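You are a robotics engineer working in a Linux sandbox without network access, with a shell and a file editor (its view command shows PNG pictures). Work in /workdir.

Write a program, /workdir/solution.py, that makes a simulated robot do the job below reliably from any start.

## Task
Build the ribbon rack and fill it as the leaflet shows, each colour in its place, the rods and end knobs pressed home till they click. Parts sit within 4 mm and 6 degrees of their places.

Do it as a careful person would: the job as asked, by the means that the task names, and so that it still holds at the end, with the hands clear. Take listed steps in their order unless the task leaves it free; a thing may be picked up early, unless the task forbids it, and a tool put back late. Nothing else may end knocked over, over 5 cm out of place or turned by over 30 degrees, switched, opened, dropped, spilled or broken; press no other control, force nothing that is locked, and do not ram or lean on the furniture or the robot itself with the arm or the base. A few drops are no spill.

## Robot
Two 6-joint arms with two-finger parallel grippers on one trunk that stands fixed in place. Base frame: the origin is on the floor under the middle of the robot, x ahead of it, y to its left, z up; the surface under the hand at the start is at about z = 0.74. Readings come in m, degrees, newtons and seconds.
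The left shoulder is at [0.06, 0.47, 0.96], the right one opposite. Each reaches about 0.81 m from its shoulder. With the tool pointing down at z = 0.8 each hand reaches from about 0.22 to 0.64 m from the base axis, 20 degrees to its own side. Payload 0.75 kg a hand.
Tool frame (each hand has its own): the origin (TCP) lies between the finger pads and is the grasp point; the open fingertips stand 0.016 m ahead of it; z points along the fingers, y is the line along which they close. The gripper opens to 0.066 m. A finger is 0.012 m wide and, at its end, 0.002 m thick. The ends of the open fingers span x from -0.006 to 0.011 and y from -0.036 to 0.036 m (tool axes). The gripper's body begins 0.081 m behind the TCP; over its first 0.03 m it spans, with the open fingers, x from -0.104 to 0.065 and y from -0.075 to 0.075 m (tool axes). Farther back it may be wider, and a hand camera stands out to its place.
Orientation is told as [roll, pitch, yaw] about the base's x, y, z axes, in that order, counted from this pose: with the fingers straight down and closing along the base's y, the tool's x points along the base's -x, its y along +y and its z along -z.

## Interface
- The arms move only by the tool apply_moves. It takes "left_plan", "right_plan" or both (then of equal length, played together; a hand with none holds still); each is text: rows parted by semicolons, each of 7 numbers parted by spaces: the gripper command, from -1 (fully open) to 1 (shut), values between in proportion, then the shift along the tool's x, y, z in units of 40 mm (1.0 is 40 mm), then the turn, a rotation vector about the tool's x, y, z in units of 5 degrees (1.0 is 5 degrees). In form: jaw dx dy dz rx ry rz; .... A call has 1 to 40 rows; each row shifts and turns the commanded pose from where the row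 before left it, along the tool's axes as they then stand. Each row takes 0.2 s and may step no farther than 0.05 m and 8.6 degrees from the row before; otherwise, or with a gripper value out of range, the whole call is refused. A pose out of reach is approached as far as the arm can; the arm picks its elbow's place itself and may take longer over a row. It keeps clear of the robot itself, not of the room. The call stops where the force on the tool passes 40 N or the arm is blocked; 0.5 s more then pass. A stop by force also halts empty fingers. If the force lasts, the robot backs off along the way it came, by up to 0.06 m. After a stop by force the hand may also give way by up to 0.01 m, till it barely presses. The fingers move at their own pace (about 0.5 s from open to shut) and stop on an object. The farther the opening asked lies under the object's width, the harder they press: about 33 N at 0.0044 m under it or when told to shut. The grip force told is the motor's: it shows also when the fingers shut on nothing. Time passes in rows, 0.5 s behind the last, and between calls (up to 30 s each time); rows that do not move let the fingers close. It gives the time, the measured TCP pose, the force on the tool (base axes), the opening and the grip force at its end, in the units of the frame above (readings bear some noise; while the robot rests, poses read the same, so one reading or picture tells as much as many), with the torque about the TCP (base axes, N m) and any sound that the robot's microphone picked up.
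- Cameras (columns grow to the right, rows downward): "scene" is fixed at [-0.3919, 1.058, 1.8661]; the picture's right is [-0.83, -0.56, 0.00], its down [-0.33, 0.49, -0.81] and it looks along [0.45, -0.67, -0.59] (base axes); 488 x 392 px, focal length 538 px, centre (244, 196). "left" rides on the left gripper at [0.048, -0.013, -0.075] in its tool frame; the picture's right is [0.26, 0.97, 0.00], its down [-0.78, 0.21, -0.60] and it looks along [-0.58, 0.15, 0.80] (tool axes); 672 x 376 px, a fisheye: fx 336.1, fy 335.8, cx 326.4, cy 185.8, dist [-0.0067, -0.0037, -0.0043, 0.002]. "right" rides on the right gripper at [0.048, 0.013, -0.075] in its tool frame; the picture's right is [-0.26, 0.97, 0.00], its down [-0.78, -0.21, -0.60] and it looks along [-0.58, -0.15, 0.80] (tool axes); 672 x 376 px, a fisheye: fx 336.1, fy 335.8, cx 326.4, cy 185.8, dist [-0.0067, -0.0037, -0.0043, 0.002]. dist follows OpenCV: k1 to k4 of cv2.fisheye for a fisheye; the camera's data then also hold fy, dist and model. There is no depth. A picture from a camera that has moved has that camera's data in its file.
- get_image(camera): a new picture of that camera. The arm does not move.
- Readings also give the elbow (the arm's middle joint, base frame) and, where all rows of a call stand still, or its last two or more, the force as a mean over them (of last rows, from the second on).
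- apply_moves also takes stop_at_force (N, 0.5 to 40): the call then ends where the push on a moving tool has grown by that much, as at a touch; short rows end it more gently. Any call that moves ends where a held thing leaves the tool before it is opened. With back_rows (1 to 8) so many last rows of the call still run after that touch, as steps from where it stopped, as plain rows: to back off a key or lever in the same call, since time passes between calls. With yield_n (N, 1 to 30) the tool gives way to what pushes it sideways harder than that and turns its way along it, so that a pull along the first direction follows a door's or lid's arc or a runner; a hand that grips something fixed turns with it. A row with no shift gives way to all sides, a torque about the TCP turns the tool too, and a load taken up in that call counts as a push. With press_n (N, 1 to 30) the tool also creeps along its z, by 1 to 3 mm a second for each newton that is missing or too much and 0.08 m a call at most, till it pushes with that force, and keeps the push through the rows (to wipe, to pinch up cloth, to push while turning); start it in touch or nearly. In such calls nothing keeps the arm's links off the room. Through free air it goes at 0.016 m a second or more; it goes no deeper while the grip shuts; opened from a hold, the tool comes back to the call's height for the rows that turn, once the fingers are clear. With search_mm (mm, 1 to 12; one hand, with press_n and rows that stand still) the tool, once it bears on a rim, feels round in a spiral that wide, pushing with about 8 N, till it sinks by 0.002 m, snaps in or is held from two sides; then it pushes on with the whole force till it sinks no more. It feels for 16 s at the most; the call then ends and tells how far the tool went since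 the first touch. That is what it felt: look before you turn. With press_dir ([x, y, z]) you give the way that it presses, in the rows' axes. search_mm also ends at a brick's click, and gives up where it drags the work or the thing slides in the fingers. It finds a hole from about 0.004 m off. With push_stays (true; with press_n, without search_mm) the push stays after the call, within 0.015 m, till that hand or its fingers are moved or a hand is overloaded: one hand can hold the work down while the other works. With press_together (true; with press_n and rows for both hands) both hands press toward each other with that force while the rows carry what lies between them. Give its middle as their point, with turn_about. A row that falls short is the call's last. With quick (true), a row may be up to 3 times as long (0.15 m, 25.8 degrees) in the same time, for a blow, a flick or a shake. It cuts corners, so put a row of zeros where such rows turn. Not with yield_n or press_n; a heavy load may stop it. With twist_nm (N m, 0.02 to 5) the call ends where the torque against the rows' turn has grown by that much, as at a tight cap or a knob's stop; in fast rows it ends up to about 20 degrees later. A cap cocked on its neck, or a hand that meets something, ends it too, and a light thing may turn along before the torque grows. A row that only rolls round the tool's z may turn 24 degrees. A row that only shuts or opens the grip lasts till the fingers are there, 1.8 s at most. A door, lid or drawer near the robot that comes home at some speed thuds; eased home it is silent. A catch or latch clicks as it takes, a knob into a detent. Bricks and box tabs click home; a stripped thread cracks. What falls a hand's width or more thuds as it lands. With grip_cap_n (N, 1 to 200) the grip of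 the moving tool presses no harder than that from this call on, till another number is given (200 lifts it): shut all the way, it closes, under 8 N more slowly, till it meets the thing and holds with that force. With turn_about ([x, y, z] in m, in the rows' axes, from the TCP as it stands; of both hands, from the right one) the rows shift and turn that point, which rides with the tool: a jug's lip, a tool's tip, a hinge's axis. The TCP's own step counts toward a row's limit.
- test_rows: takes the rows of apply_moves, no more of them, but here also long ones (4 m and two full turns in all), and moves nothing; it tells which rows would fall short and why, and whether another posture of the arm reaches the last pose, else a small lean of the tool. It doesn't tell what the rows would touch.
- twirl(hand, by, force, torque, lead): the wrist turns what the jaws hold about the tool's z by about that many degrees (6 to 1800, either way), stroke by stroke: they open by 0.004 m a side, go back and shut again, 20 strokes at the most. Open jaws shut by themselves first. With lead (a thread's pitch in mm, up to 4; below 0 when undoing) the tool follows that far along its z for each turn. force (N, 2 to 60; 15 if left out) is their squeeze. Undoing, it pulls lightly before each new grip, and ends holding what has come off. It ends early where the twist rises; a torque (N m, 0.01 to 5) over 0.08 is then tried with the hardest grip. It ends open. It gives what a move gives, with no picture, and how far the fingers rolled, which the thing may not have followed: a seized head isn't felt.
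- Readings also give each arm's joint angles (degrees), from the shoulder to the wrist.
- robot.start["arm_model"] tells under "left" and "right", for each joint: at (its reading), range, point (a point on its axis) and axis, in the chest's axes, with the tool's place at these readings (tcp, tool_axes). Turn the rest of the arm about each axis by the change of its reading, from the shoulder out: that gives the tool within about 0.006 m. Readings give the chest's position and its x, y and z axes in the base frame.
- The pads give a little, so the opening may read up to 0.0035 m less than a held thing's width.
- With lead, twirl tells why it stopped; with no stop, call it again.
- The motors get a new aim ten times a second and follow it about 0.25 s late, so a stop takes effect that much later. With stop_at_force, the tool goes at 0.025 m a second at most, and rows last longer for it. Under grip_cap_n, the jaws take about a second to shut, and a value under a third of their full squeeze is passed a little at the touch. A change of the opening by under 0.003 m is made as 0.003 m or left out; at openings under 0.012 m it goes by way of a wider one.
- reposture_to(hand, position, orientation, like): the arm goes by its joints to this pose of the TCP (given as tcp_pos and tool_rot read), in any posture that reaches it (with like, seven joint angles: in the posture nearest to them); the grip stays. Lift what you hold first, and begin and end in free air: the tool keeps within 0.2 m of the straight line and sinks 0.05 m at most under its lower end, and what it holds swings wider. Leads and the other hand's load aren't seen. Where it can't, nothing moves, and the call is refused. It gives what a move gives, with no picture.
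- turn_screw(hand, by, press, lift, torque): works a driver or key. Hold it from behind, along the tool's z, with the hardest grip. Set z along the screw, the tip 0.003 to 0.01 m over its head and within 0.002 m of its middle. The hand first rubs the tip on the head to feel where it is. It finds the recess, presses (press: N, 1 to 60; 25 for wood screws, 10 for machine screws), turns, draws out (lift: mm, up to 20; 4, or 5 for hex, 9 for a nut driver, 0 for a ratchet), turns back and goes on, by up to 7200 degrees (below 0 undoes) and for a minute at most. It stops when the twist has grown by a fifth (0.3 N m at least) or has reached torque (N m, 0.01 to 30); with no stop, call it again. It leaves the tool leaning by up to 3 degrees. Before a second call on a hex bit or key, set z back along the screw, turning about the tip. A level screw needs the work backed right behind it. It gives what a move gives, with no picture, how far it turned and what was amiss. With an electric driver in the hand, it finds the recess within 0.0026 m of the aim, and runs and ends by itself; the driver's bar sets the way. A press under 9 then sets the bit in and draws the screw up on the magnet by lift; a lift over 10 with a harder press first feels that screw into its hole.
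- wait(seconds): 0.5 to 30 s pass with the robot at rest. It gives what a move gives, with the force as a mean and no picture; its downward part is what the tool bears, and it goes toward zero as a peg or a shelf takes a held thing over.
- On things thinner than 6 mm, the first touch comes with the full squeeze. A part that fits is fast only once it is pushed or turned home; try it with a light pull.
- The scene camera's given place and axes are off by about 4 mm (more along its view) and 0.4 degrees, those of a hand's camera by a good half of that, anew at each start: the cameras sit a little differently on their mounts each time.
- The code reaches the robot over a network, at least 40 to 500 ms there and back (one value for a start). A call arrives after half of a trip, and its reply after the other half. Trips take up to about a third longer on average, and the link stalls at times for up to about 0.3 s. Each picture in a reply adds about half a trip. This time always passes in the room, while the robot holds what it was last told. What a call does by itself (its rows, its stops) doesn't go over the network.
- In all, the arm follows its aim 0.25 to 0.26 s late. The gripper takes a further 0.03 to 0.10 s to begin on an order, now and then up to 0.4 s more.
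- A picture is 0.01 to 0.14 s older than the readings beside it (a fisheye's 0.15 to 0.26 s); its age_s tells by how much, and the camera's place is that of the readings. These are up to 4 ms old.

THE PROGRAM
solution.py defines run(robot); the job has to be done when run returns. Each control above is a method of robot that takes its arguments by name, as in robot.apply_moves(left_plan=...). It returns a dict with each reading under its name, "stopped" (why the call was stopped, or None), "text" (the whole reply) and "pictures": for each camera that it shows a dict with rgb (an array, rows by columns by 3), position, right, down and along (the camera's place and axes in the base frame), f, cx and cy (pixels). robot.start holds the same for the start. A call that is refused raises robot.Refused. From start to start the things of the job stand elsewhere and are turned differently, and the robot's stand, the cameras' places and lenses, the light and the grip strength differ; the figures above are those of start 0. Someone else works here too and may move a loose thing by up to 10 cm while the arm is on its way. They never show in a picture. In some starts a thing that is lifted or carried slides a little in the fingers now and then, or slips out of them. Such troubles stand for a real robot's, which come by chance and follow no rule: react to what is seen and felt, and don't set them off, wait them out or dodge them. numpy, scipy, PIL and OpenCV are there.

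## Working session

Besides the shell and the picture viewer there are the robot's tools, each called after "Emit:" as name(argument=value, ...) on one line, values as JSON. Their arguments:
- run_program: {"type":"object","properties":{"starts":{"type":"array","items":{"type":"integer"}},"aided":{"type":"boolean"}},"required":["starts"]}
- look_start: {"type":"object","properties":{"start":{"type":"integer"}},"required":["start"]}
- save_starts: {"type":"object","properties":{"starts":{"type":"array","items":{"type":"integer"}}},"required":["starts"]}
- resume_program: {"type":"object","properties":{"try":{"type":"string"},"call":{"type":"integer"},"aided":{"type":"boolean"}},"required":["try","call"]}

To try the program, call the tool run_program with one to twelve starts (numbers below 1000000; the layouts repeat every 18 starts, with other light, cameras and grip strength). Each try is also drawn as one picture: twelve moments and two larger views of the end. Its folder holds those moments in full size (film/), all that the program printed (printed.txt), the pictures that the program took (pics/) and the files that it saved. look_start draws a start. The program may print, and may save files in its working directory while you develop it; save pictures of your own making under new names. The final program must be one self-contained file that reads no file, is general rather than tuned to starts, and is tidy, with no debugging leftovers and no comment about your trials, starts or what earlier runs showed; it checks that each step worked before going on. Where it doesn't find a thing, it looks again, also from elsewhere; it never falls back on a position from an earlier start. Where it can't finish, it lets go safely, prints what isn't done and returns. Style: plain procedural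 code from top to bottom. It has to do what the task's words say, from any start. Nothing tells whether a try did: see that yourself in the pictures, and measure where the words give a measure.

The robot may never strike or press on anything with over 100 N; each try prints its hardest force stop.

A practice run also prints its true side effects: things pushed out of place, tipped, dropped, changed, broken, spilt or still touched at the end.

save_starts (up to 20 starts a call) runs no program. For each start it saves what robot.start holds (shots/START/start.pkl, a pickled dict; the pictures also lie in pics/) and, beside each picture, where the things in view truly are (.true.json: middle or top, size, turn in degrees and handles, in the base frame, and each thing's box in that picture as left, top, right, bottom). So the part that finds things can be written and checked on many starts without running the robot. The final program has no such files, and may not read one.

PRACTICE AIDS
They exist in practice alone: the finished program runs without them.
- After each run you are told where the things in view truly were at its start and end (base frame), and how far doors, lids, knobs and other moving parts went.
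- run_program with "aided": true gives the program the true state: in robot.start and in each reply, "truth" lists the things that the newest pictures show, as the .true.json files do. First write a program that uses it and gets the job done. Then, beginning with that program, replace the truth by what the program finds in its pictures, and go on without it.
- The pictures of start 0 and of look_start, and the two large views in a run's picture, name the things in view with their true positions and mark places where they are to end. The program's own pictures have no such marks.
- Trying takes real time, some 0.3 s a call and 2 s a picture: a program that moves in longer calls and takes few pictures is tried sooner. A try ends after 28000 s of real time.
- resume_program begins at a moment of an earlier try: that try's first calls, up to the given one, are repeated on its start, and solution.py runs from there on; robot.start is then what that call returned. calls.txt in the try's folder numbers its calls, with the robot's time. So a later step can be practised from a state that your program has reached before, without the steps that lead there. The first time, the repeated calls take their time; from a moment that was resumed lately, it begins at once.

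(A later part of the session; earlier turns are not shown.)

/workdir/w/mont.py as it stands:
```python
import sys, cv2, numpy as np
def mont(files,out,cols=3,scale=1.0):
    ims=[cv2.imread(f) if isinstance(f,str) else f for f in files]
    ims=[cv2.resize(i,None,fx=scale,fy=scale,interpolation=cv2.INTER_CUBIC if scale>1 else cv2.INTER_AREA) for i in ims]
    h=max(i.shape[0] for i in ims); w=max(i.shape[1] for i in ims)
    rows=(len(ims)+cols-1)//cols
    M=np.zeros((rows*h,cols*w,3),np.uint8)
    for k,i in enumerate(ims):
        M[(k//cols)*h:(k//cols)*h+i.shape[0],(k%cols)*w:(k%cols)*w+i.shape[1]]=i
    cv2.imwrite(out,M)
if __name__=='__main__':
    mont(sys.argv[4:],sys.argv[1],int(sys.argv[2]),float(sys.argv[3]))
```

```bash
cd /workdir/w; cat p1_geom.py p2_shapes.py
```

```text
"""Builds the ribbon rack with two arms and their hand cameras.

Every part has a shape model. Its edges are fitted to the hand pictures, and one Kalman filter keeps the
poses of the parts together with the errors of the arms' readings. All moves aim at the filter's poses.
Lengths are in metres (in mm where a table says so), angles in degrees. Poses are 4 x 4 matrices.
"""
import cv2
import numpy as np
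from scipy.linalg import block_diag
from scipy.optimize import linear_sum_assignment
from scipy.spatial import ConvexHull

MM = 0.001
DEG = np.pi / 180
X, Y, Z = np.eye(3)
HANDS = ("left", "right")
OTHER = {"left": "right", "right": "left"}
TABLE = 0.74


# ---------------------------------------------------------------- poses

def unit(v):
    return np.asarray(v, float) / (np.linalg.norm(v) + 1e-12)


def skew(v):
    return np.array([[0, -v[2], v[1]], [v[2], 0, -v[0]], [-v[1], v[0], 0]])


def rotation(vector):
    return cv2.Rodrigues(np.array(vector, float))[0]


def turn(axis, degrees):
    return rotation(unit(axis) * degrees * DEG)


def rotation_vector(R):
    sine = np.array([R[2, 1] - R[1, 2], R[0, 2] - R[2, 0], R[1, 0] - R[0, 1]]) / 2
    angle = np.arctan2(np.linalg.norm(sine), (np.trace(R) - 1) / 2)
    return unit(sine) * angle if angle < 3 else cv2.Rodrigues(np.array(R, float))[0].ravel()


def swing(a, b):
    """The least rotation that takes direction a to direction b."""
    axis = np.cross(a, b)
    return rotation(unit(axis) * np.arctan2(np.linalg.norm(axis), np.dot(a, b)))


def pose(R=None, p=(0, 0, 0)):
    T = np.eye(4)
    T[:3, 3] = p
    if R is not None:
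        T[:3, :3] = R
    return T


def shift(x, y, z):
    return pose(None, np.array([x, y, z]) * MM)


def moved(T, step):
    return pose(T[:3, :3], T[:3, 3] + step)


def inverse(T):
    return pose(T[:3, :3].T, -T[:3, :3].T @ T[:3, 3])


def apply(T, points):
    return np.asarray(points) @ T[:3, :3].T + T[:3, 3]


def from_twist(twist):
    return pose(rotation(twist[3:]), twist[:3])


def to_twist(T):
    return np.r_[T[:3, 3], rotation_vector(T[:3, :3])]


def adjoint(T):
    A = np.zeros((6, 6))
    A[:3, :3] = A[3:, 3:] = T[:3, :3]
    A[:3, 3:] = skew(T[:3, 3]) @ T[:3, :3]
    return A


def blend(A, B, part):
    R = A[:3, :3] @ rotation(rotation_vector(A[:3, :3].T @ B[:3, :3]) * part)
    return pose(R, A[:3, 3] + (B[:3, 3] - A[:3, 3]) * part)


def apart(A, B):
    """Distance and angle between two poses."""
    twist = to_twist(inverse(A) @ B)
    return np.linalg.norm(twist[:3]), np.linalg.norm(twist[3:]) / DEG


def heading(T):
    return np.arctan2(T[1, 0], T[0, 0]) / DEG


def wrap(degrees):
    return (degrees + 180) % 360 - 180


# ---------------------------------------------------------------- the arms' kinematics

SIDE = {"left": -1, "right": 1}
UPPER_ARM, FOREARM, HAND_LENGTH, ARM_BEND = 0.3059, 0.3, 0.1997, 78.77
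FLANGE = np.array([[0, 0, 1.0], [0, 1, 0], [-1, 0, 0]])
DOWN = np.diag([-1.0, 1, -1])


def shoulder(hand):
    return np.array([0.06, -0.47 * SIDE[hand], 0.96])


def links(hand, q):
    """The tool's pose, and a point and the axis of each joint."""
    s = SIDE[hand]
    waist = turn(Z, s * q[0])
    elbow = shoulder(hand) + waist @ turn(Y, q[1] - ARM_BEND) @ X * UPPER_ARM
    forearm = waist @ turn(Y, q[1] + q[2] - 90)
    wrist = elbow + forearm[:, 0] * FOREARM
    rolled = forearm @ turn(X, s * q[3])
    R = rolled @ turn(Y, q[4]) @ turn(X, s * q[5]) @ FLANGE
    points = np.array([shoulder(hand), shoulder(hand), elbow, wrist, wrist, wrist])
    axes = np.array([s * Z, waist[:, 1], waist[:, 1], s * forearm[:, 0], rolled[:, 1], s * R[:, 2]])
    return pose(R, wrist + R[:, 2] * HAND_LENGTH), points, axes


def joints_for(hand, T):
    """The joint angles for a tool pose, with the elbow up and the wrist bent down."""
    s = SIDE[hand]
    wrist = T[:3, 3] - T[:3, 2] * HAND_LENGTH - shoulder(hand)
    rise = np.arcsin(wrist[2] / np.linalg.norm(wrist)) / DEG
    d = np.clip(np.linalg.norm(wrist), 0.05, UPPER_ARM + FOREARM - 1e-5)
    upper = np.arccos((UPPER_ARM ** 2 + d * d - FOREARM ** 2) / (2 * UPPER_ARM * d)) / DEG
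    lower = np.arccos((FOREARM ** 2 + d * d - UPPER_ARM ** 2) / (2 * FOREARM * d)) / DEG
    waist = np.arctan2(wrist[1], wrist[0]) / DEG
    lift = ARM_BEND - rise - upper
    bend = 90 - lift - rise + lower
    M = (turn(Z, waist) @ turn(Y, lift + bend - 90)).T @ T[:3, :3] @ FLANGE.T
    return np.array([s * waist, lift, bend, s * np.arctan2(M[1, 0], -M[2, 0]) / DEG,
                     np.arccos(np.clip(M[0, 0], -1, 1)) / DEG, s * np.arctan2(M[0, 1], M[0, 2]) / DEG])


def ease(hand, T):
    """How many degrees the nearest joint is from a limit or a singular posture; below 0, out of reach."""
    q = joints_for(hand, T)
    return min(68 - q[1], q[2] - 26, 150 - q[2], 120 - abs(q[3]), q[4] - 12, 118 - q[4], 168 - abs(q[5]))


# ---------------------------------------------------------------- shapes (given in mm)
# The rack's frame lies in the middle of the base's top: x along the slot toward the upright's tall end,
# y along the rods toward the upright. Every part has these axes when it is in its place.

OUTLINE, CREASE, HOLLOW = 0, 1, 2      # an edge shows only against the background, always, or as a dark hole's rim


def edge_points(points, along, face_a, face_b, kind, spacing):
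    count = len(points)
    index = np.arange(count) - count // 2
    rank = np.where(index == 0, 16, np.minimum(index & -index, 16))
    columns = [points * MM] + [np.broadcast_to(v, (count, 3)) for v in (along, face_a, face_b)]
    return np.column_stack(columns + [np.full(count, kind), rank * spacing * MM])


def straight_edge(a, b, face_a, face_b, kind, margin=2.0):
    length = np.linalg.norm(np.subtract(b, a))
    steps = np.arange(margin, length - margin + 0.01, 1.5)
    steps += (length - margin - steps[-1]) / 2
    along = unit(np.subtract(b, a))
    return edge_points(a + steps[:, None] * along, along, face_a, face_b, kind, 1.5)


def round_edge(centre, face, radius, kind):
    count = 16 if radius < 6 else 32 if radius < 15 else 96
    angles = np.arange(count)[:, None] * 2 * np.pi / count
    across = unit(np.cross(face, [0.3, 0.5, 0.8]))
    out = across * np.cos(angles) + np.cross(face, across) * np.sin(angles)
    wall = -out if kind == HOLLOW else out
    return edge_points(centre + radius * out, np.cross(face, out), face, wall, kind, 2 * np.pi * radius / count)


def prism(outline, axis, low, high, kinds=(OUTLINE, CREASE, OUTLINE), margin=2.0):
    """A convex outline drawn out along an axis. kinds: those of the low, high and side edges, or None."""
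    outline = np.array(outline, float)
    runs = np.roll(outline, -1, 0) - outline
    normals = np.insert([unit([v, -u]) for u, v in runs], axis, 0, axis=1)
    up = np.eye(3)[axis]
    lows, highs = np.insert(outline, axis, low, axis=1), np.insert(outline, axis, high, axis=1)
    edges = []
    for i, normal in enumerate(normals):
        j = (i + 1) % len(normals)
        for kind, a, b, face in zip(kinds, (lows[i], highs[i], lows[j]), (lows[j], highs[j], highs[j]),
                                    (-up, up, normals[j])):
            if kind is not None:
                edges.append(straight_edge(a, b, normal, face, kind, margin))
    corners = np.vstack([lows, highs]) * MM
    planes = np.vstack([normals, -up, up])
    return {"corners": corners, "planes": planes, "offsets": (corners @ planes.T).max(0), "edges": edges}


def block(xs, ys, zs, kinds=(None, None, None), margin=2.0):
    return prism([(xs[0], ys[0]), (xs[1], ys[0]), (xs[1], ys[1]), (xs[0], ys[1])], 2, *zs, kinds, margin)


def drum(centre, axis, low, high, radius, rims=(None, None), sides=True):
    """A cylinder. rims: the kinds of its low and high rims, or None."""
    centre = np.array(centre, float)
    ends = [centre + axis * low, centre + axis * high]
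    edges = [round_edge(end, face, radius, kind) for end, face, kind in zip(ends, (-axis, axis), rims)
             if kind is not None]
    corners = np.vstack([round_edge(end, axis, radius, CREASE)[::1 if radius < 6 else 2 if radius < 15 else 4, :3]
                         for end in ends])
    return {"corners": corners, "start": ends[0] * MM, "axis": axis, "length": (high - low) * MM,
            "radius": radius * MM, "sides": sides, "edges": edges}


def hull(corners):
    """The convex body round some corners."""
    corners = np.array(corners, float) * MM
    planes = np.unique(ConvexHull(corners).equations.round(6), axis=0)
    return {"corners": corners, "planes": planes[:, :3], "offsets": -planes[:, 3], "edges": []}


def shape(colour, solids, marks=()):
    for solid in solids:
        solid["centre"] = (solid["corners"].min(0) + solid["corners"].max(0)) / 2
        solid["reach"] = np.linalg.norm(solid["corners"] - solid["centre"], axis=1).max() * 1.02
    edges = [e for solid in solids for e in solid["edges"]] + list(marks)
    return {"colour": colour, "solids": solids, "edges": np.vstack(edges + [np.zeros((0, 14))])}


SLOT_X, SLOT_Y, SLOT_SIZE = 14.3, 75.0, (60.2, 9.2)
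BASE_SIZE = (120, 110, 28)
BAR_X, BAR_Y, BAR_LEGS = -105.0, -10.0, 50.0
BAR_SHOULDER, BAR_FOOT = 24.0, 34.0
UPRIGHT_HALF, TENON = 9.0, 18.0
ROD_HOLES = [(-72.4, 46.7), (0.0, 81.6), (72.4, 116.5)]
ROD_ENDS = [112.4, 94.1, 75.9]
PEG, COLLAR, TIP = 11.4, 9.2, 10.3
SPOOL_WIDTH, SPOOL_RADIUS = 18.0, 28.0
KNOB_HALF, KNOB_RADIUS = 9.2, 12.4


def base_shape():
    x, y, height = BASE_SIZE
    corners = [np.array([SLOT_X + i * SLOT_SIZE[0], SLOT_Y + j * SLOT_SIZE[1], 0])
               for i, j in ((-1, -1), (1, -1), (1, 1), (-1, 1))]
    marks = [straight_edge(corners[i], corners[(i + 1) % 4], Z, wall, HOLLOW) for i, wall in enumerate((Y, -X, -Y, X))]
    marks += [round_edge([BAR_X, BAR_Y + s * BAR_LEGS, 0], Z, 3.4, HOLLOW) for s in (-1, 1)]
    return shape("beech", [block((-x, x), (-y, y), (-height, 0), (OUTLINE, CREASE, None), 6)], marks)


def upright_shape():
    plate = prism([(-100, 0), (100, 0), (100, 146), (51, 146), (-100, 74)], 1, -UPRIGHT_HALF, UPRIGHT_HALF,
                  (CREASE, CREASE, OUTLINE))
    tenon = block((-60, 60), (-UPRIGHT_HALF, UPRIGHT_HALF), (-TENON, 0), (OUTLINE, None, OUTLINE))
    holes = [round_edge([x, -UPRIGHT_HALF, z], -Y, 4.8, HOLLOW) for x, z in ROD_HOLES]
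    return shape("walnut", [plate, tenon], holes)


def rod_shape(end):
    return shape("beech", [drum((0, 0, 0), Y, 0, PEG, 4.9, (None, OUTLINE)),
                           drum((0, 0, 0), Y, -COLLAR, 0, 10.2, (CREASE, CREASE)),
                           drum((0, 0, 0), Y, TIP - end, -COLLAR, 6.0, (OUTLINE, None)),
                           drum((0, 0, 0), Y, -end, TIP - end, 3.8, (CREASE, None))])


def knob_shape():
    return shape("walnut", [drum((0, 0, 0), Y, -KNOB_HALF, KNOB_HALF, KNOB_RADIUS, (OUTLINE, OUTLINE))],
                 [round_edge([0, KNOB_HALF, 0], Y, 3.8, HOLLOW)])


def spool_shape(colour):
    half = SPOOL_WIDTH / 2
    return shape(colour, [drum((0, 0, 0), Y, -half, half, SPOOL_RADIUS, (CREASE, CREASE), False)],
                 [round_edge([0, s * half, 0], s * Y, 7.7, HOLLOW) for s in (-1, 1)])


def bar_shape():
    beam = block((-6.6, 6.6), (-63.4, 63.4), (-5.6, 5.6), (OUTLINE, OUTLINE, OUTLINE), 3)
    legs = [drum((0, s * BAR_LEGS, 0), Z, -BAR_SHOULDER, -6, 5.6, (OUTLINE, None)) for s in (-1, 1)]
    pegs = [drum((0, s * BAR_LEGS, 0), Z, -BAR_FOOT, -BAR_SHOULDER, 3.6, (OUTLINE, None)) for s in (-1, 1)]
    return shape("walnut", [beam] + legs + pegs)


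def mat_shape():
    return shape("felt", [block((-150, 150), (-221.5, 28.5), (0, 6), (None, OUTLINE, None), 4),
                          block((-56, 56), (-21, 21), (6, 20)), block((-127, -99), (-184, -58), (6, 18.5))])


def tray_shape():
    rails = [block((x + s * 19 - 3.5, x + s * 19 + 3.5), (-112, 112), (6, 13)) for x in (-98, 0, 98) for s in (-1, 1)]
    return shape("plywood", [block((-130.7, 125.8), (-120, 120), (0, 6), (OUTLINE, OUTLINE, None), 4)] + rails)


FINGER_OUTLINE = [[(9.5, 0, 15.7), (-1.4, 0, 15.7), (-11.7, 2.9, -12), (-23.3, 6.1, -45)],
                  [(8.4, 2.4, 15.5), (13.1, 12.5, -8), (18.6, 24.1, -35)]]
FINGER_BODY = [[(9.5, 0, 15.7), (-1.4, 0, 15.7), (8.4, 2.4, 15.7), (-1, 2.4, 15.7), (13.1, 12.5, -8), (-10, 12.5, -8),
                (19.5, 25, -37), (-21, 25, -37), (19.5, 5, -37), (-21, 5, -37)],
               [(x, y, z) for x, z in ((19.5, -37), (26.5, -43), (28, -52), (22, -85), (-25, -85), (-31, -50),
                                       (-21, -37)) for y in (5.5, 28)]]


def finger_shape(side, outlined):
    """A finger with its inner face at y = 0; outlined: with the edges that the hand's own camera sees."""
    mirror = np.array([1, side, 1])
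    marks = []
    for line in FINGER_OUTLINE if outlined else []:
        line = np.array(line) * mirror
        for a, b in zip(line, line[1:]):
            out = np.cross(b - a, a - [48, 0, -75])
            out = unit(out) * np.sign(out @ (a - mirror * [5, 6, -10]))
            marks.append(straight_edge(a, b, out, out, CREASE))
    return shape("finger", [hull(np.array(corners) * mirror) for corners in FINGER_BODY], marks)


def hand_shape():
    return shape("finger", [block((-40, 30), (-75, 75), (-125, -81)), block((-110, -30), (-24, 24), (-135, -81)),
                            block((25, 65), (-25, 25), (-100, -72)), drum((0, 0, 0), Z, -230, -125, 36, sides=False)])
```

```bash
cd /workdir/w; cat p3_filter.py
```

```text
# ---------------------------------------------------------------- the filter
# Each thing has a pose on its parent (None: the room) and six places in the covariance, for a small twist
# in its own frame. A hand's parent pose is what its readings and its arm's errors give.

ARM_SPREAD = np.r_[np.full(6, 2 * DEG), np.full(4, 0.7 * DEG), np.full(3, 10 * MM), np.full(3, 4 * MM),
                   np.full(3, 0.7 * DEG)]       # joint offsets, sag of four joints, arm's place, tool's place
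WOBBLE = np.r_[np.full(3, 0.7 * MM), np.full(3, 0.2 * DEG)]     # what these errors leave unexplained
READ_MOUNT = {"left": from_twist(np.array([0.0477, -0.0126, -0.0738, -0.5434, -0.419, 1.2644])),
              "right": from_twist(np.array([0.0477, 0.0128, -0.0753, -0.448, -0.583, 1.7593]))}

things = {}
arms = {}
world = {}


def spread(mm, degrees, axes=None):
    """A covariance from spreads along and about some axes."""
    A = adjoint(pose(axes))
    return A @ np.diag(np.r_[np.ones(3) * mm * MM, np.ones(3) * degrees * DEG] ** 2) @ A.T


def reserve(count):
    size = len(world["cov"])
    world["cov"] = np.pad(world["cov"], (0, count))
    return slice(size, size + count)


def put(name, parent, T, cov, form=None):
    """Sets a thing's pose anew, forgetting what was known of it."""
    if name not in things:
        things[name] = {"at": reserve(6), "shape": form}
    thing = things[name]
    thing.update(parent=parent, pose=T, lost=False)
    world["cov"][thing["at"], :] = world["cov"][:, thing["at"]] = 0
    world["cov"][thing["at"], thing["at"]] = cov


def loosen(name, cov):
    world["cov"][things[name]["at"], things[name]["at"]] += cov


def true_tool(hand, read):
    """Where the tool is at a reading, and how that depends on the arm's errors (a twist in the room)."""
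    errors = arms[hand]["errors"]
    q = joints_for(hand, read)
    ideal, points, axes = links(hand, q)
    weight = np.einsum("ij,ij->i", np.cross(ideal[:3, 3] - ideal[:3, 2] * 0.1 - points, Z), axes)
    sag = np.zeros((6, 4))
    sag[1:5] = np.diag(weight[1:5] / [0.5, 0.3, 0.1, 0.1])
    bent, points, axes = links(hand, q + (errors[:6] + sag @ errors[6:10]) / DEG)
    T = moved(bent @ inverse(ideal) @ read, errors[10:13]) @ from_twist(errors[13:])
    joints = np.column_stack([np.cross(points + errors[10:13], axes), axes]).T
    return T, np.hstack([joints, joints @ sag, np.eye(6, 3), adjoint(T)])


def where(name):
    thing = things[name]
    if name in HANDS:
        return arms[name]["tool"] @ thing["pose"]
    return thing["pose"] if thing["parent"] is None else where(thing["parent"]) @ thing["pose"]


def on(parent, name):
    """A thing's pose in another thing's frame."""
    return inverse(where(parent)) @ where(name)


def dependence(name):
    """How a thing's pose, as a twist in the room, depends on the filter's state."""
    A = np.zeros((6, len(world["cov"])))
    while name is not None:
        A[:, things[name]["at"]] = adjoint(where(name))
        if name in HANDS:
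            A[:, arms[name]["at"]] = arms[name]["slopes"]
        name = things[name]["parent"]
    return A


def doubt(name, against):
    """The covariance of a thing's pose, in its own frame, relative to another thing."""
    A = adjoint(inverse(where(name))) @ (dependence(name) - dependence(against))
    return A @ world["cov"] @ A.T


def snapshot():
    return {n: t["pose"] for n, t in things.items()}, {h: a["errors"] for h, a in arms.items()}


def correct(start, change):
    """Sets the state to a snapshot plus a change."""
    for name, T in start[0].items():
        step = change[things[name]["at"]]
        things[name]["pose"] = T @ from_twist(step) if step.any() else T
    for hand, arm in arms.items():
        arm["errors"] = start[1][hand] + change[arm["at"]]
        arm["tool"], arm["slopes"] = true_tool(hand, arm["read"])


def note_pose(hand, read):
    """Takes a new reading of a tool's pose; the unexplained error is renewed as the arm moves."""
    arm, thing = arms[hand], things[hand]
    distance, angle = apart(arm["read"], read)
    keep = np.exp(-(distance + angle * 0.003) / 0.06 - 0.01)
    thing["pose"] = from_twist(to_twist(thing["pose"]) * keep)
    world["cov"][thing["at"], :] *= keep
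    world["cov"][:, thing["at"]] *= keep
    loosen(hand, np.diag(WOBBLE ** 2) * (1 - keep ** 2))
    arm["read"] = read
    arm["tool"], arm["slopes"] = true_tool(hand, read)


def read_pose(reply, hand):
    roll, pitch, yaw = reply[hand + "_tool_rot"]
    return pose(turn(Z, yaw) @ turn(Y, pitch) @ turn(X, roll) @ DOWN, reply[hand + "_tcp_pos"])


def note_gap(hand, gap):
    arms[hand]["gap"] = gap
    for side in (-1, 1):
        things[f"{hand} finger {side}"]["pose"] = pose(None, Y * side * gap / 2)


def start_filter(reply):
    for table in (things, arms, world):
        table.clear()
    world.update(cov=np.zeros((0, 0)), white={})
    for hand in HANDS:
        read = read_pose(reply, hand)
        arm = arms[hand] = {"at": reserve(len(ARM_SPREAD)), "errors": np.zeros(len(ARM_SPREAD)), "read": read}
        arm["tool"], arm["slopes"] = true_tool(hand, read)
        cov = np.diag(ARM_SPREAD ** 2)
        tip = np.hstack([np.eye(3), -skew(read[:3, 3])]) @ arm["slopes"]      # the tool's place is off by a few mm only
        gain = cov @ tip.T @ np.linalg.inv(tip @ cov @ tip.T + np.eye(3) * (6 * MM) ** 2)
        world["cov"][arm["at"], arm["at"]] = cov - gain @ tip @ cov
        put(hand, None, np.eye(4), np.diag(WOBBLE ** 2), hand_shape())
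        put(hand + " eye", hand, pose(READ_MOUNT[hand][:3, :3], [0.048, 0.013 * SIDE[hand], -0.0757]), spread(2.2, 0.25))
        for side in (-1, 1):
            put(f"{hand} finger {side}", hand, np.eye(4), spread(0, 0), finger_shape(side, True))
        note_gap(hand, reply[hand + "_finger_gap"])


# ---------------------------------------------------------------- pictures

# log(red / green), log(blue / green) against the table's grey: mean, spread along and across the way from
# grey to that mean; then the least and the most brightness against the table's.
COLOURS = {
    "beech": (0.26, -0.44, 0.11, 0.05, 0.3, 3.0), "walnut": (0.36, -0.32, 0.12, 0.055, 0.08, 1.1),
    "felt": (-0.42, -0.28, 0.14, 0.07, 0.15, 1.5), "plywood": (0.27, -0.33, 0.1, 0.05, 0.2, 1.1),
    "finger": (0.03, -0.06, 0.08, 0.08, 0.0, 0.75), "black": (0.02, -0.04, 0.07, 0.07, 0.0, 0.75),
    "red": (1.0, -0.02, 0.3, 0.12, 0.1, 2.0), "orange": (0.55, -0.85, 0.25, 0.12, 0.2, 2.5),
    "yellow": (0.16, -1.1, 0.35, 0.1, 0.2, 2.5), "green": (-0.65, -0.62, 0.25, 0.12, 0.1, 2.0),
    "blue": (-0.5, 0.5, 0.22, 0.12, 0.1, 2.0), "purple": (0.42, 0.72, 0.25, 0.12, 0.1, 2.0),
    "pink": (0.58, 0.24, 0.2, 0.1, 0.25, 2.5), "teal": (-0.85, -0.06, 0.3, 0.09, 0.1, 2.0)}


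def project(lens, points):
    """Pixels of points in the camera's frame."""
    radius = np.hypot(points[..., 0], points[..., 1]) + 1e-12
    angle = np.arctan2(radius, points[..., 2])
    scale = angle * np.polyval(np.r_[lens["dist"][::-1], 1], np.minimum(angle, 1.4) ** 2) / radius
    return points[..., :2] * scale[..., None] * [lens["f"], lens["fy"]] + [lens["cx"], lens["cy"]]


def pixel_step(lens, points, directions):
    """Pixels that points move for each metre along directions."""
    return (project(lens, points + directions * 1e-5) - project(lens, points)) / 1e-5


def in_frame(view, pixels, border=3):
    size = np.array(view["image"].shape[1::-1])
    inside = ((pixels > border) & (pixels < size - 1 - border)).all(-1)
    return inside & (np.linalg.norm(pixels - [view["lens"]["cx"], view["lens"]["cy"]], axis=-1) < 345)


def sample(image, pixels):
    flat = pixels.reshape(-1, 2).astype(np.float32)
    rows = np.pad(flat, ((0, -len(flat) % 256 + 256), (0, 0))).reshape(-1, 256, 2)
    values = cv2.remap(image, rows, None, cv2.INTER_LINEAR, borderMode=cv2.BORDER_REPLICATE)
    return values.reshape(-1, *image.shape[2:])[:len(flat)].reshape(pixels.shape[:-1] + image.shape[2:])


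def tint(rgb):
    """Two logarithmic colour ratios and the logarithm of the brightness."""
    logs = np.log(rgb + 8.0)
    return np.stack([logs[..., 0] - logs[..., 1], logs[..., 2] - logs[..., 1], np.log(rgb.mean(-1) + 2.0)], -1)


def likeness(tints, colour):
    """From 0 to 1: how well tints (against the table's) go with a colour."""
    red, blue, along, across, dark, bright = COLOURS[colour]
    way = unit([red, blue])
    a, b = tints[..., 0] - red, tints[..., 1] - blue
    off = ((a * way[0] + b * way[1]) / along) ** 2 + ((b * way[0] - a * way[1]) / across) ** 2
    light = np.maximum(0, np.maximum(np.log(dark + 1e-3) - tints[..., 2], tints[..., 2] - np.log(bright)))
    return 1 / (1 + ((off + (light / 0.1) ** 2) / 6) ** 2)


def crosses(solid, eye, rays, lengths):
    """Which rays from the eye pass through a solid before they end."""
    skin = 0.3 * MM
    if "planes" in solid:
        planes, offsets, near, far = solid["planes"], solid["offsets"] - skin, 0, lengths
    else:
        axis, start = solid["axis"], eye - solid["start"]
        planes = np.array([-axis, axis])
        offsets = planes @ solid["start"] + [-skin, solid["length"] - skin]
        flat, start = rays - np.outer(rays @ axis, axis), start - axis * (start @ axis)
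        a, b = (flat ** 2).sum(1) + 1e-12, flat @ start
        root = np.sqrt(np.maximum(b * b - a * (start @ start - (solid["radius"] - skin) ** 2), 0))
        near, far = np.maximum((-b - root) / a, 0), np.minimum((-b + root) / a, lengths)
    slopes = rays @ planes.T + 1e-12
    meets = (offsets - planes @ eye) / slopes
    return np.maximum(near, np.where(slopes < 0, meets, -9).max(1)) < np.minimum(far, np.where(slopes > 0, meets, 9).min(1))


def hidden(hand, points, but=()):
    """Which points, in the frame of a hand's camera, lie behind a known thing."""
    lengths = np.linalg.norm(points, axis=1)
    rays = points / lengths[:, None]
    covered = np.zeros(len(points), bool)
    camera = inverse(where(hand + " eye"))
    for name, thing in things.items():
        if thing["shape"] is None or thing["lost"] or name == hand or name in but:
            continue
        T = camera @ where(name)
        eye = inverse(T)[:3, 3]
        for solid in thing["shape"]["solids"]:
            centre = apply(T, solid["centre"])
            ahead = rays @ centre
            near = np.flatnonzero((centre @ centre - np.maximum(ahead, 0) ** 2 < solid["reach"] ** 2)
                                  & (lengths > ahead - solid["reach"]) & ~covered)
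            if len(near):
                covered[near] = crosses(solid, eye, rays[near] @ T[:3, :3], lengths[near])
    return covered


def facing_edges(form, eye):
    """The edge points of a shape that face an eye: place, direction, way out, kind (OUTLINE if against the
    background) and the spacing that they stand for."""
    rows = [form["edges"]]
    for solid in form["solids"]:
        if solid.get("sides"):
            axis, to_eye = solid["axis"], eye - solid["start"]
            to_eye = to_eye - axis * (to_eye @ axis)
            cosine = min(solid["radius"] / np.linalg.norm(to_eye), 1)
            for side in (-1, 1):
                out = unit(to_eye) * cosine + side * np.cross(axis, unit(to_eye)) * np.sqrt(1 - cosine ** 2)
                a = (solid["start"] + out * solid["radius"]) / MM
                rows.append(straight_edge(a, a + axis * solid["length"] / MM, out + 0.3 * unit(to_eye),
                                          out - 0.3 * unit(to_eye), OUTLINE))
    rows = np.vstack(rows)
    sight = eye - rows[:, :3]
    sight /= np.linalg.norm(sight, axis=1)[:, None]
    a, b, kind = (sight * rows[:, 6:9]).sum(1), (sight * rows[:, 9:12]).sum(1), rows[:, 12]
    if form["colour"] == "finger":
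        return rows[:, :3], rows[:, 3:6], rows[:, 6:9], np.full(len(rows), OUTLINE), rows[:, 13]
    outline = (a * b < 0) & (kind != HOLLOW)
    keep = outline | ((kind == CREASE) & (np.minimum(a, b) > 0.12)) | ((kind == HOLLOW) & (a > 0.25))
    out = np.where((kind == HOLLOW)[:, None], rows[:, 9:12], rows[:, 6:9] + rows[:, 9:12])
    return rows[keep, :3], rows[keep, 3:6], out[keep], np.where(outline, OUTLINE, kind)[keep], rows[keep, 13]


def visible_edges(view, names):
    """The edge points of these things that the picture should show, some 4 pixels apart."""
    hand, lens = view["hand"], view["lens"]
    camera = inverse(where(hand + " eye"))
    found = []
    for number, name in enumerate(names):
        T = camera @ where(name)
        local, along, out, kind, spacing = facing_edges(things[name]["shape"], inverse(T)[:3, 3])
        points = apply(T, local)
        runs = pixel_step(lens, points, along @ T[:3, :3].T)
        speed = np.linalg.norm(runs, axis=1) + 1e-9
        normals = runs[:, ::-1] * [-1, 1] / speed[:, None]
        normals *= np.sign((pixel_step(lens, points, out @ T[:3, :3].T) * normals).sum(1))[:, None]
        keep = in_frame(view, project(lens, points)) & (points[:, 2] > 0) & (spacing * speed > 3)
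        found.append(np.column_stack([local, points, normals, kind, np.full(len(kind), number)])[keep])
    found = np.vstack(found)
    own = np.array([name.startswith(hand) for name in names])[found[:, 9].astype(int)]
    fingers = [name for name in names if name.startswith(hand)]
    found = found[np.where(own, ~hidden(hand, found[:, 3:6], fingers), ~hidden(hand, found[:, 3:6]))]
    pixels = project(lens, found[:, 3:6])
    own = np.array([name.startswith(hand) for name in names])[found[:, 9].astype(int)]
    found = found[own | (sample(view["fingers"], pixels) < 0.5)]
    return {"local": found[:, :3], "pixels": project(lens, found[:, 3:6]), "normals": found[:, 6:8],
            "kind": found[:, 8], "thing": found[:, 9].astype(int)}


def paint(view, names, grow):
    """A mask of where these things lie in the picture, grown by some pixels."""
    mask = np.zeros(view["image"].shape[:2], np.uint8)
    camera = inverse(where(view["hand"] + " eye"))
    for name in names:
        for solid in things[name]["shape"]["solids"]:
            corners = apply(camera @ where(name), solid["corners"])
            corners = corners[corners[:, 2] > 0.002]
            if len(corners) > 2:
                rim = corners[cv2.convexHull((corners[:, :2] / corners[:, 2:]).astype(np.float32), returnPoints=False)[:, 0]]
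                steps = np.linspace(0, 1, 6, endpoint=False)[:, None]
                rim = (rim[:, None] * (1 - steps) + np.roll(rim, -1, 0)[:, None] * steps).reshape(-1, 3)
                cv2.fillPoly(mask, [project(view["lens"], rim).round().astype(np.int32)], 1)
    return cv2.dilate(mask, cv2.getStructuringElement(cv2.MORPH_ELLIPSE, (2 * grow + 1,) * 2)).astype(np.float32)


def edge_candidates(view, edges, names, widths):
    """Across each edge point, the three likeliest edges of the picture: offsets and scores."""
    reach = np.ceil(widths.max()) + 3
    steps = np.arange(-reach, reach + 0.1, 0.5)
    normals = edges["normals"][:, None]
    line = edges["pixels"][:, None] + steps[:, None] * normals
    rgb = sum(sample(view["image"], line + side * normals[..., ::-1] * [-1, 1]) for side in (-1, 0, 1)) / 3
    slope = np.linalg.norm(rgb[:, 2:] - rgb[:, :-2], axis=2)[:, 2:-2]
    before, peak, after = slope[:, :-2], slope[:, 1:-1], slope[:, 2:]
    inner, outer = rgb[:, :-8], rgb[:, 8:]
    offsets = steps[4:-4] + np.clip(0.25 * (before - after) / np.minimum(before - 2 * peak + after, -1e-6), -0.25, 0.25)
    contrast = np.linalg.norm(inner - outer, axis=2) / (inner.mean(2) + outer.mean(2) + 50)
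    score = np.clip(contrast / 0.12, 0, 1) * np.clip(peak / 5, 0, 1) * (0.8 + 0.2 * peak / (peak.max(1, keepdims=True) + 1e-6))
    tints = [tint(side) - view["white"] for side in (inner, outer)]
    for number, name in enumerate(names):
        rows = edges["thing"] == number
        inside, outside = (likeness(t[rows], things[name]["shape"]["colour"]) for t in tints)
        kind, darker = edges["kind"][rows, None], (tints[1] - tints[0])[rows, :, 2] < -0.03
        score[rows] *= np.select([kind == OUTLINE, kind == CREASE],
                                 [(0.1 + 0.9 * inside) * (1 - 0.4 * outside), 0.7 * np.minimum(inside, outside)],
                                 (0.2 + 0.8 * inside) * darker)
    score *= (peak > before) & (peak >= after) & (abs(offsets) < widths[:, None])
    best = np.argsort(-score, axis=1)[:, :3]
    return np.take_along_axis(offsets, best, 1), np.take_along_axis(score, best, 1)


def edge_slopes(view, edges, relative):
    """How far the edge points have moved across their edges, and how that depends on their things' twists."""
    T = np.array(relative)[edges["thing"]]
    points = np.einsum("nij,nj->ni", T[:, :3, :3], edges["local"]) + T[:, :3, 3]
    pixels = project(view["lens"], points)
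    pull = np.column_stack([((project(view["lens"], points + T[:, :3, k] * 1e-5) - pixels) * edges["normals"]).sum(1)
                            for k in range(3)]) / 1e-5
    return ((pixels - edges["pixels"]) * edges["normals"]).sum(1), np.hstack([pull, np.cross(edges["local"], pull)])


def settle(view, names):
    """Fits these things' edges to the picture and corrects the filter's poses. Gives the covariance that
    follows and, for each thing, how many edge points should show and which share of them was found."""
    eye, count = view["hand"] + " eye", len(names)
    start, cov = snapshot(), world["cov"]
    model_error = block_diag(*[spread(0.08, 0.1) if "finger" in name else spread(0.15, 0.1) for name in names])
    extra, change, after = np.zeros(6 * count), np.zeros(len(cov)), None
    for stage in range(4):
        camera = dependence(eye)
        A = np.vstack([adjoint(inverse(where(name))) @ (dependence(name) - camera) for name in names])
        before = A @ cov @ A.T + model_error
        edges = visible_edges(view, names)
        thing = edges["thing"]
        if len(thing) == 0:
            return cov, {name: (0, 0.0) for name in names}
        slopes = edge_slopes(view, edges, [on(eye, name) for name in names])[1]
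        own = before.reshape(count, 6, count, 6)[np.arange(count), :, np.arange(count)]
        doubts = np.sqrt(np.einsum("ni,nij,nj->n", slopes, own[thing], slopes))
        widths = np.clip((3 * doubts + 2).clip(0, 18) / 2 ** stage, 3, None)
        offsets, scores = edge_candidates(view, edges, names, widths)
        for sharpen in (0.6, 0.4, 0.28):
            relative = [on(eye, name) @ from_twist(extra[6 * k:6 * k + 6]) for k, name in enumerate(names)]
            gone, slopes = edge_slopes(view, edges, relative)
            misses = offsets - gone[:, None]
            weights = scores / (1 + (misses / (widths * sharpen)[:, None]) ** 2) ** 2
            best = weights.argmax(1)[:, None]
            miss, weight, score = (np.take_along_axis(v, best, 1)[:, 0] for v in (misses, weights, scores))
            weighted = slopes * (weight / (widths * 0.3) ** 2)[:, None]
            H = block_diag(*[weighted[thing == k].T @ slopes[thing == k] for k in range(count)])
            pull = np.concatenate([weighted[thing == k].T @ miss[thing == k] for k in range(count)])
            mixing = np.linalg.inv(np.eye(6 * count) + H @ before)
            force = mixing @ (pull + H @ (A @ change + extra))
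            change, extra = cov @ (A.T @ force), model_error @ force
            correct(start, change)
        if widths.max() <= 3:
            break
    after = cov - cov @ A.T @ (mixing @ H) @ A @ cov
    good = (abs(miss) < 1.2) & (score > 0.15)
    view.update(edges=edges, good=good, miss=miss, names=names)
    sure = edges["kind"] != CREASE
    return (after + after.T) / 2, {name: (int((sure & (thing == k)).sum()), good[sure & (thing == k)].sum()
                                          / max(1, (sure & (thing == k)).sum())) for k, name in enumerate(names)}


def fit(view, skip=()):
    """Corrects the filter by a picture. Things whose edges aren't where they should be are left out."""
    hand = view["hand"]
    names = [name for name, thing in things.items() if thing["shape"] and len(thing["shape"]["edges"])
             and not thing["lost"] and not name.startswith(OTHER[hand]) and name not in skip]
    shown = np.bincount(visible_edges(view, names)["thing"], minlength=len(names))
    names = [name for name, count in zip(names, shown) if count >= 5]
    start, support = snapshot(), {}
    while names:
        cov, found = settle(view, names)
        support.update(found)
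        poor = [name for name in names if found[name][1] < 0.4 and found[name][0] >= 5]
        if not poor:
            world["cov"] = cov
            break
        correct(start, np.zeros(len(cov)))
        names = [name for name in names if name not in poor]
    view["support"] = support


def plane_pixels(view, points):
    """Pixels of points of the room, and whether the picture shows them past the fingers."""
    local = apply(inverse(where(view["hand"] + " eye")), points)
    pixels = project(view["lens"], local)
    return pixels, in_frame(view, pixels) & (local[..., 2] > 0) & (sample(view["fingers"], pixels) < 0.5)


def make_view(hand, picture):
    """Takes in a hand's picture with the reading that comes with it."""
    axes = np.column_stack([picture["right"], picture["down"], picture["along"]])
    u, _, v = np.linalg.svd(axes)
    note_pose(hand, pose(u @ v, picture["position"]) @ inverse(READ_MOUNT[hand]))
    view = {"hand": hand, "lens": {key: picture[key] for key in ("f", "fy", "cx", "cy", "dist")},
            "image": cv2.GaussianBlur(picture["rgb"].astype(np.float32), (0, 0), 0.6)}
    fingers = [f"{hand} finger {side}" for side in (-1, 1)]
    view["fingers"] = paint(view, fingers, 5 if hand in world["white"] else 16)
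    xs, ys = np.meshgrid(np.arange(0.3, 0.66, 0.008), np.arange(-0.6, 0.55, 0.008))
    pixels, shown = plane_pixels(view, np.column_stack([xs.ravel(), ys.ravel(), np.full(xs.size, TABLE)]))
    tints = tint(sample(view["image"], pixels[shown]))
    tints = tints[(tints[:, 2] > np.log(55)) & (tints[:, 2] < np.log(215))]
    white = world["white"].get(hand, np.array([0, 0.03, np.log(130)]))
    for window in (0.06, 0.04) if hand in world["white"] else (0.22, 0.12, 0.06):
        grey = tints[np.linalg.norm(tints[:, :2] - white[:2], axis=1) < window]
        if len(grey) > 150:
            white = np.median(grey, axis=0)
    world["white"].setdefault(hand, white)
    view["white"] = white.astype(np.float32)
    return view
```

```bash
cd /workdir/w; cat p4_find.py; cat off.py t1.py dev.py show.py
```

```text
# ---------------------------------------------------------------- finding things

def footprint(form, T, eye, height, size, cell):
    """A shape's outline as the eye sees it, cast on a level plane; a mask round the thing's own place."""
    mask = np.zeros((size, size), np.uint8)
    for solid in form["solids"]:
        rays = apply(T, solid["corners"]) - eye
        cast = eye[:2] + rays[:, :2] * (height - eye[2]) / np.minimum(rays[:, 2:], -0.02)
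        corners = cv2.convexHull(((cast - T[:2, 3]) / cell + size // 2).astype(np.float32))
        cv2.fillConvexPoly(mask, (corners * 16).astype(np.int32), 1, shift=4)
    return mask.astype(np.float32)


def scan(view, form, rests, centre, reach, yaws, cell, known=(), colours=None):
    """Slides and turns a shape over the picture, as it lies level in each of its resting poses. Gives the
    best poses with their scores (1 at the most), the best first. known: things that cover their places."""
    eye = where(view["hand"] + " eye")[:3, 3]
    half = int((max(np.linalg.norm(s["corners"], axis=1).max() for s in form["solids"]) * 1.5 + 0.012) / cell)
    steps = np.arange(-int(reach / cell) - half, int(reach / cell) + half + 1) * cell
    covered = paint(view, known, 2)
    results = []
    for rest in rests:
        height = rest[2, 3]
        grid = np.stack(np.broadcast_arrays(centre[0] + steps, centre[1] + steps[:, None], height), -1)
        pixels, shown = plane_pixels(view, grid)
        tints = tint(sample(view["image"], pixels)) - view["white"]
        like = np.max([likeness(tints, colour) for colour in colours or [form["colour"]]], axis=0)
        evidence = ((2 * like - 1) * (shown & (sample(covered, pixels) < 0.5))).astype(np.float32)
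        for yaw in yaws:
            T = pose(turn(Z, yaw), [centre[0], centre[1], 0]) @ rest
            inside = footprint(form, T, eye, height, 2 * half + 1, cell)
            band = np.ones((2 * max(2, half // 12) + 1,) * 2)
            rim, around = inside - cv2.erode(inside, band), cv2.dilate(inside, band) - inside
            template = 0.3 * inside / inside.sum() + 0.3 * rim / rim.sum() - 0.4 * around / around.sum()
            scores = cv2.matchTemplate(evidence, template, cv2.TM_CCORR)
            _, score, _, (column, row) = cv2.minMaxLoc(scores)
            results.append((score, moved(T, [steps[column + half], steps[row + half], 0])))
    return sorted(results, key=lambda result: -result[0])


def seen(view, name, share=0.6, count=12):
    points, found = view["support"].get(name, (0, 0))
    return points >= count and found >= share


def save_filter():
    return snapshot(), world["cov"].copy(), {n: (t["parent"], t["lost"]) for n, t in things.items()}


def restore_filter(saved):
    world["cov"] = saved[1].copy()
    for name, (parent, lost) in saved[2].items():
        things[name].update(parent=parent, lost=lost)
    correct(saved[0], np.zeros(len(saved[1])))


ROD_HOMES = [shift(119.8, -65.1, 22), shift(67.8, -65.1, 22), shift(15.5, -65.1, 22)]
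KNOB_HOMES = [shift(-45.6, -75.2 - 55.2 * k, 19.4) for k in range(3)]
SPOOL_HOMES = [shift(x, y, 34) for x in (-98, 0, 98) for y in (84, 28, -28, -84)]
RODS, KNOBS, SPOOLS = ([f"{kind} {k + 1}" for k in range(n)] for kind, n in (("rod", 3), ("knob", 3), ("spool", 12)))
LEAFLET = [("red", "orange", "yellow", "green", "blue"), ("purple", "pink", "purple", "pink"), ("teal", "black", "teal")]
SPOOL_COLOURS = [colour for row in LEAFLET for colour in row]
FLAT = (0, 0, 1)


def add_parts():
    """Enters all things, as not yet found, with the parts in their holders."""
    put("mat", None, np.eye(4), spread(0, 0), mat_shape())
    put("tray", None, np.eye(4), spread(0, 0), tray_shape())
    put("base", None, np.eye(4), spread(0, 0), base_shape())
    put("bar", None, np.eye(4), spread(0, 0), bar_shape())
    put("upright", "mat", shift(0, 0, 6 + TENON), spread([0.5, 0.3, 0.1], [0.3, 0.1, 0.2]), upright_shape())
    for name, home, end in zip(RODS, ROD_HOMES, ROD_ENDS):
        put(name, "mat", home, spread([0.3, 0.7, 0.2], [0.2, 0, 0.3]), rod_shape(end))
    for name, home in zip(KNOBS, KNOB_HOMES):
        put(name, "mat", home, spread([0.3, 0.7, 0.2], [0.3, 0, 0.5]), knob_shape())
    for name, home in zip(SPOOLS, SPOOL_HOMES):
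        put(name, "tray", home, spread([0.3, 0.7, 0.2], [0.3, 0, 0.3]), spool_shape("black"))
    for name in ["mat", "tray", "base", "bar", "upright"] + RODS + KNOBS + SPOOLS:
        things[name]["lost"] = True


def read_colours(view):
    """Adds what the picture shows of each spool's colour to its votes."""
    camera = where(view["hand"] + " eye")
    for name in SPOOLS:
        T = where(name)
        up = unit((inverse(T) @ camera)[:3, 3] * [1, 0, 1])
        rim = np.array([turn(Y, a) @ up * SPOOL_RADIUS * MM + Y * y * MM for a in range(-40, 41, 10) for y in (-3, 0, 3)])
        pixels, shown = plane_pixels(view, apply(T, rim))
        tints = tint(sample(view["image"], pixels[shown])) - view["white"]
        votes = np.array([likeness(tints, colour).sum() for colour in SPOOL_COLOURS])
        things[name]["votes"] = things[name].get("votes", 0) + votes
    rows, columns = linear_sum_assignment([-np.sqrt(things[name]["votes"]) for name in SPOOLS])
    for row, column in zip(rows, columns):
        things[SPOOLS[row]]["shape"]["colour"] = SPOOL_COLOURS[column]
        things[SPOOLS[row]]["sure"] = things[SPOOLS[row]]["votes"][column] > max(8, 0.8 * things[SPOOLS[row]]["votes"].max())


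def find_holder(view, name, parts, colours, centre):
    """Looks for the mat or the tray with the parts on it."""
    form = things[name]["shape"]
    rest = pose(None, [0, 0, TABLE])
    saved = save_filter()
    score, T = scan(view, form, [rest], centre, 0.2, range(-30, 31, 3), 4 * MM, colours=colours)[0]
    put(name, None, T, spread([12, 12, 0.01], [0.001, 0.001, 4]))
    for part in parts:
        things[part]["lost"] = False
    if name == "tray":
        read_colours(view)
    fit(view)
    if seen(view, name, 0.5, 60) and sum(seen(view, part, 0.5, 8) for part in parts) >= len(parts) // 2:
        return True
    restore_filter(saved)
    return False
import sys,pickle,time,os; os.environ['OPENBLAS_NUM_THREADS']='1'; sys.path.insert(0,'/workdir/w')
from mont import mont
import glob
exec(compile(''.join(open(f).read() for f in sorted(glob.glob('/workdir/w/p[1-9]_*.py'))),'core','exec'))
np.set_printoptions(precision=2,suppress=True,linewidth=170)
def overlay(view,sc=2,text=''):
    im=cv2.resize(np.clip(view['image'][:,:,::-1],0,255).astype(np.uint8),None,fx=sc,fy=sc,interpolation=cv2.INTER_CUBIC)
    if 'edges' in view:
        for u,g,k in zip(view['edges']['pixels'],view['good'],view['edges']['kind']):
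            cv2.circle(im,tuple(((u+.5)*sc*8-4).astype(int)),9,((0,255,0) if k!=1 else (255,255,0)) if g else ((0,0,255) if k!=1 else (255,0,255)),-1,cv2.LINE_AA,3)
    im=cv2.rotate(im,cv2.ROTATE_180); cv2.putText(im,text,(5,18),0,0.6,(0,255,255),1); return im
def sup(view): return ' '.join(f"{n.replace('finger','f').replace('spool ','s').replace(' ','')}:{c}/{s:.2f}" for n,(c,s) in view['support'].items())
exec(open('/workdir/w/off.py').read())
from show import pics
ims=[]
for s in [7,2,4,6,13,17]:
    run=f'/workdir/runs/005_start{s}'; P=pics(run); st=pickle.load(open(run+'/log.pkl','rb'))[0][2]
    start_filter(st); add_parts()
    for j in range(4):
        tag,h,p,r=P[j]; t=time.time(); note_pose(OTHER[h],read_pose(r,OTHER[h]))
        v=make_view(h,p)
        if h=='left' and things['mat']['lost']: ok=find_holder(v,'mat',['upright']+RODS+KNOBS,['felt'],[0.46,0.35])
        elif h=='right' and things['tray']['lost']: ok=find_holder(v,'tray',SPOOLS,['plywood']+SPOOL_COLOURS,[0.45,-0.38])
        else: fit(v); ok=None
        n='mat' if h=='left' else 'tray'
        print(s,j,ok,'%.2fs'%(time.time()-t),v['white'],where(n)[:3,3]*1000,'%.1f'%heading(where(n)),sup(v))
        if j in(1,3): ims.append(overlay(v,1.5)[:,170:840])
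    print([things[n]['shape']['colour'] for n in SPOOLS])
mont(ims,'/workdir/w/a.png',4,0.75)
import pickle, time
class Dev:
    def __init__(s,robot):
        s.robot=robot; s.log=[]; s.r=robot.start
        s.cmd={h:(np.array(s.r[h+'_tcp_pos']),rpy2R(s.r[h+'_tool_rot'])) for h in('left','right')}
        s.jaw={'left':-1,'right':-1}
        s.log.append(('start',{},s.strip(s.r),dict(s.cmd)))
    def strip(s,r):
        return r
    def call(s,name,tag='',**kw):
        r=getattr(s.robot,name)(**kw)
        s.log.append((name+':'+tag,kw,r,dict(s.cmd)))
        if name!='get_image': s.r=r
        return r
    def rows(s,h,p,R,step=0.03,n=None):
        p0,Ra=s.cmd[h]; p=np.array(p,float)
        rv=Rot.from_matrix(Ra.T@R).as_rotvec()
        n=n or int(max(1,np.ceil(np.linalg.norm(p-p0)/step),np.ceil(np.degrees(np.linalg.norm(rv))/7)))
        rows=[];Rc=Ra
        for i in range(n):
            d=Rc.T@(p-p0)/n
            rows.append([s.jaw[h],*(d/0.04),*(np.degrees(rv)/n/5)])
            Rc=Rc@Rot.from_rotvec(rv/n).as_matrix()
        s.cmd[h]=(p,R)
        return rows
    def send(s,h,rows,tag='',**kw):
        r=s.call('apply_moves',tag,**{h+'_plan':';'.join(' '.join('%.5f'%v for v in row) for row in rows)},**kw)
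        p,R=s.cmd[h]
        print(tag,h,'cmd',p.round(4),R2rpy(R).round(1),'got',r[h+'_tcp_pos'],r[h+'_tool_rot'],'F',r[h+'_wrist_force'],'gap',r[h+'_finger_gap'],r[h+'_grip_force'],r['stopped'],r['clock'],r.get('sound',''))
        return r
    def move(s,h,p,R,jaw=None,step=0.03,still=0,tag='',**kw):
        if jaw is not None: s.jaw[h]=jaw
        q=ik(h,p,R)
        if q is None or q[1]>69: print('UNREACHABLE',h,p); return None
        rows=s.rows(h,p,R,step)+[[s.jaw[h],0,0,0,0,0,0]]*still
        return s.send(h,rows,tag,**kw)
    def snap(s,c,tag=''):
        return s.call('get_image',tag,camera=c)
    def save(s):
        pickle.dump(s.log,open('log.pkl','wb'))
import sys,pickle,cv2,numpy as np
sys.path.insert(0,'/workdir/w')
from mont import mont
def pics(run):
    L=pickle.load(open(f'{run}/log.pkl','rb')); out=[]; last=L[0][2]
    for name,kw,r,cmd in L:
        if name.startswith('get_image'): out.append((name[10:],kw['camera'],r['pictures'][kw['camera']],last))
        else: last=r
    return out
if __name__=='__main__':
    P=pics(sys.argv[1]); cols=int(sys.argv[2]); sc=float(sys.argv[3]); ims=[]
    for i in map(int,sys.argv[4:]):
        im=np.ascontiguousarray(P[i][2]['rgb'][:,:,::-1])
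        if P[i][1]!='scene': im=cv2.rotate(im,cv2.ROTATE_180)
        cv2.putText(im,f'{i} {P[i][0]}',(5,15),0,0.5,(0,255,255),1); ims.append(im)
    mont(ims,'/workdir/w/a.png',cols,sc)
```

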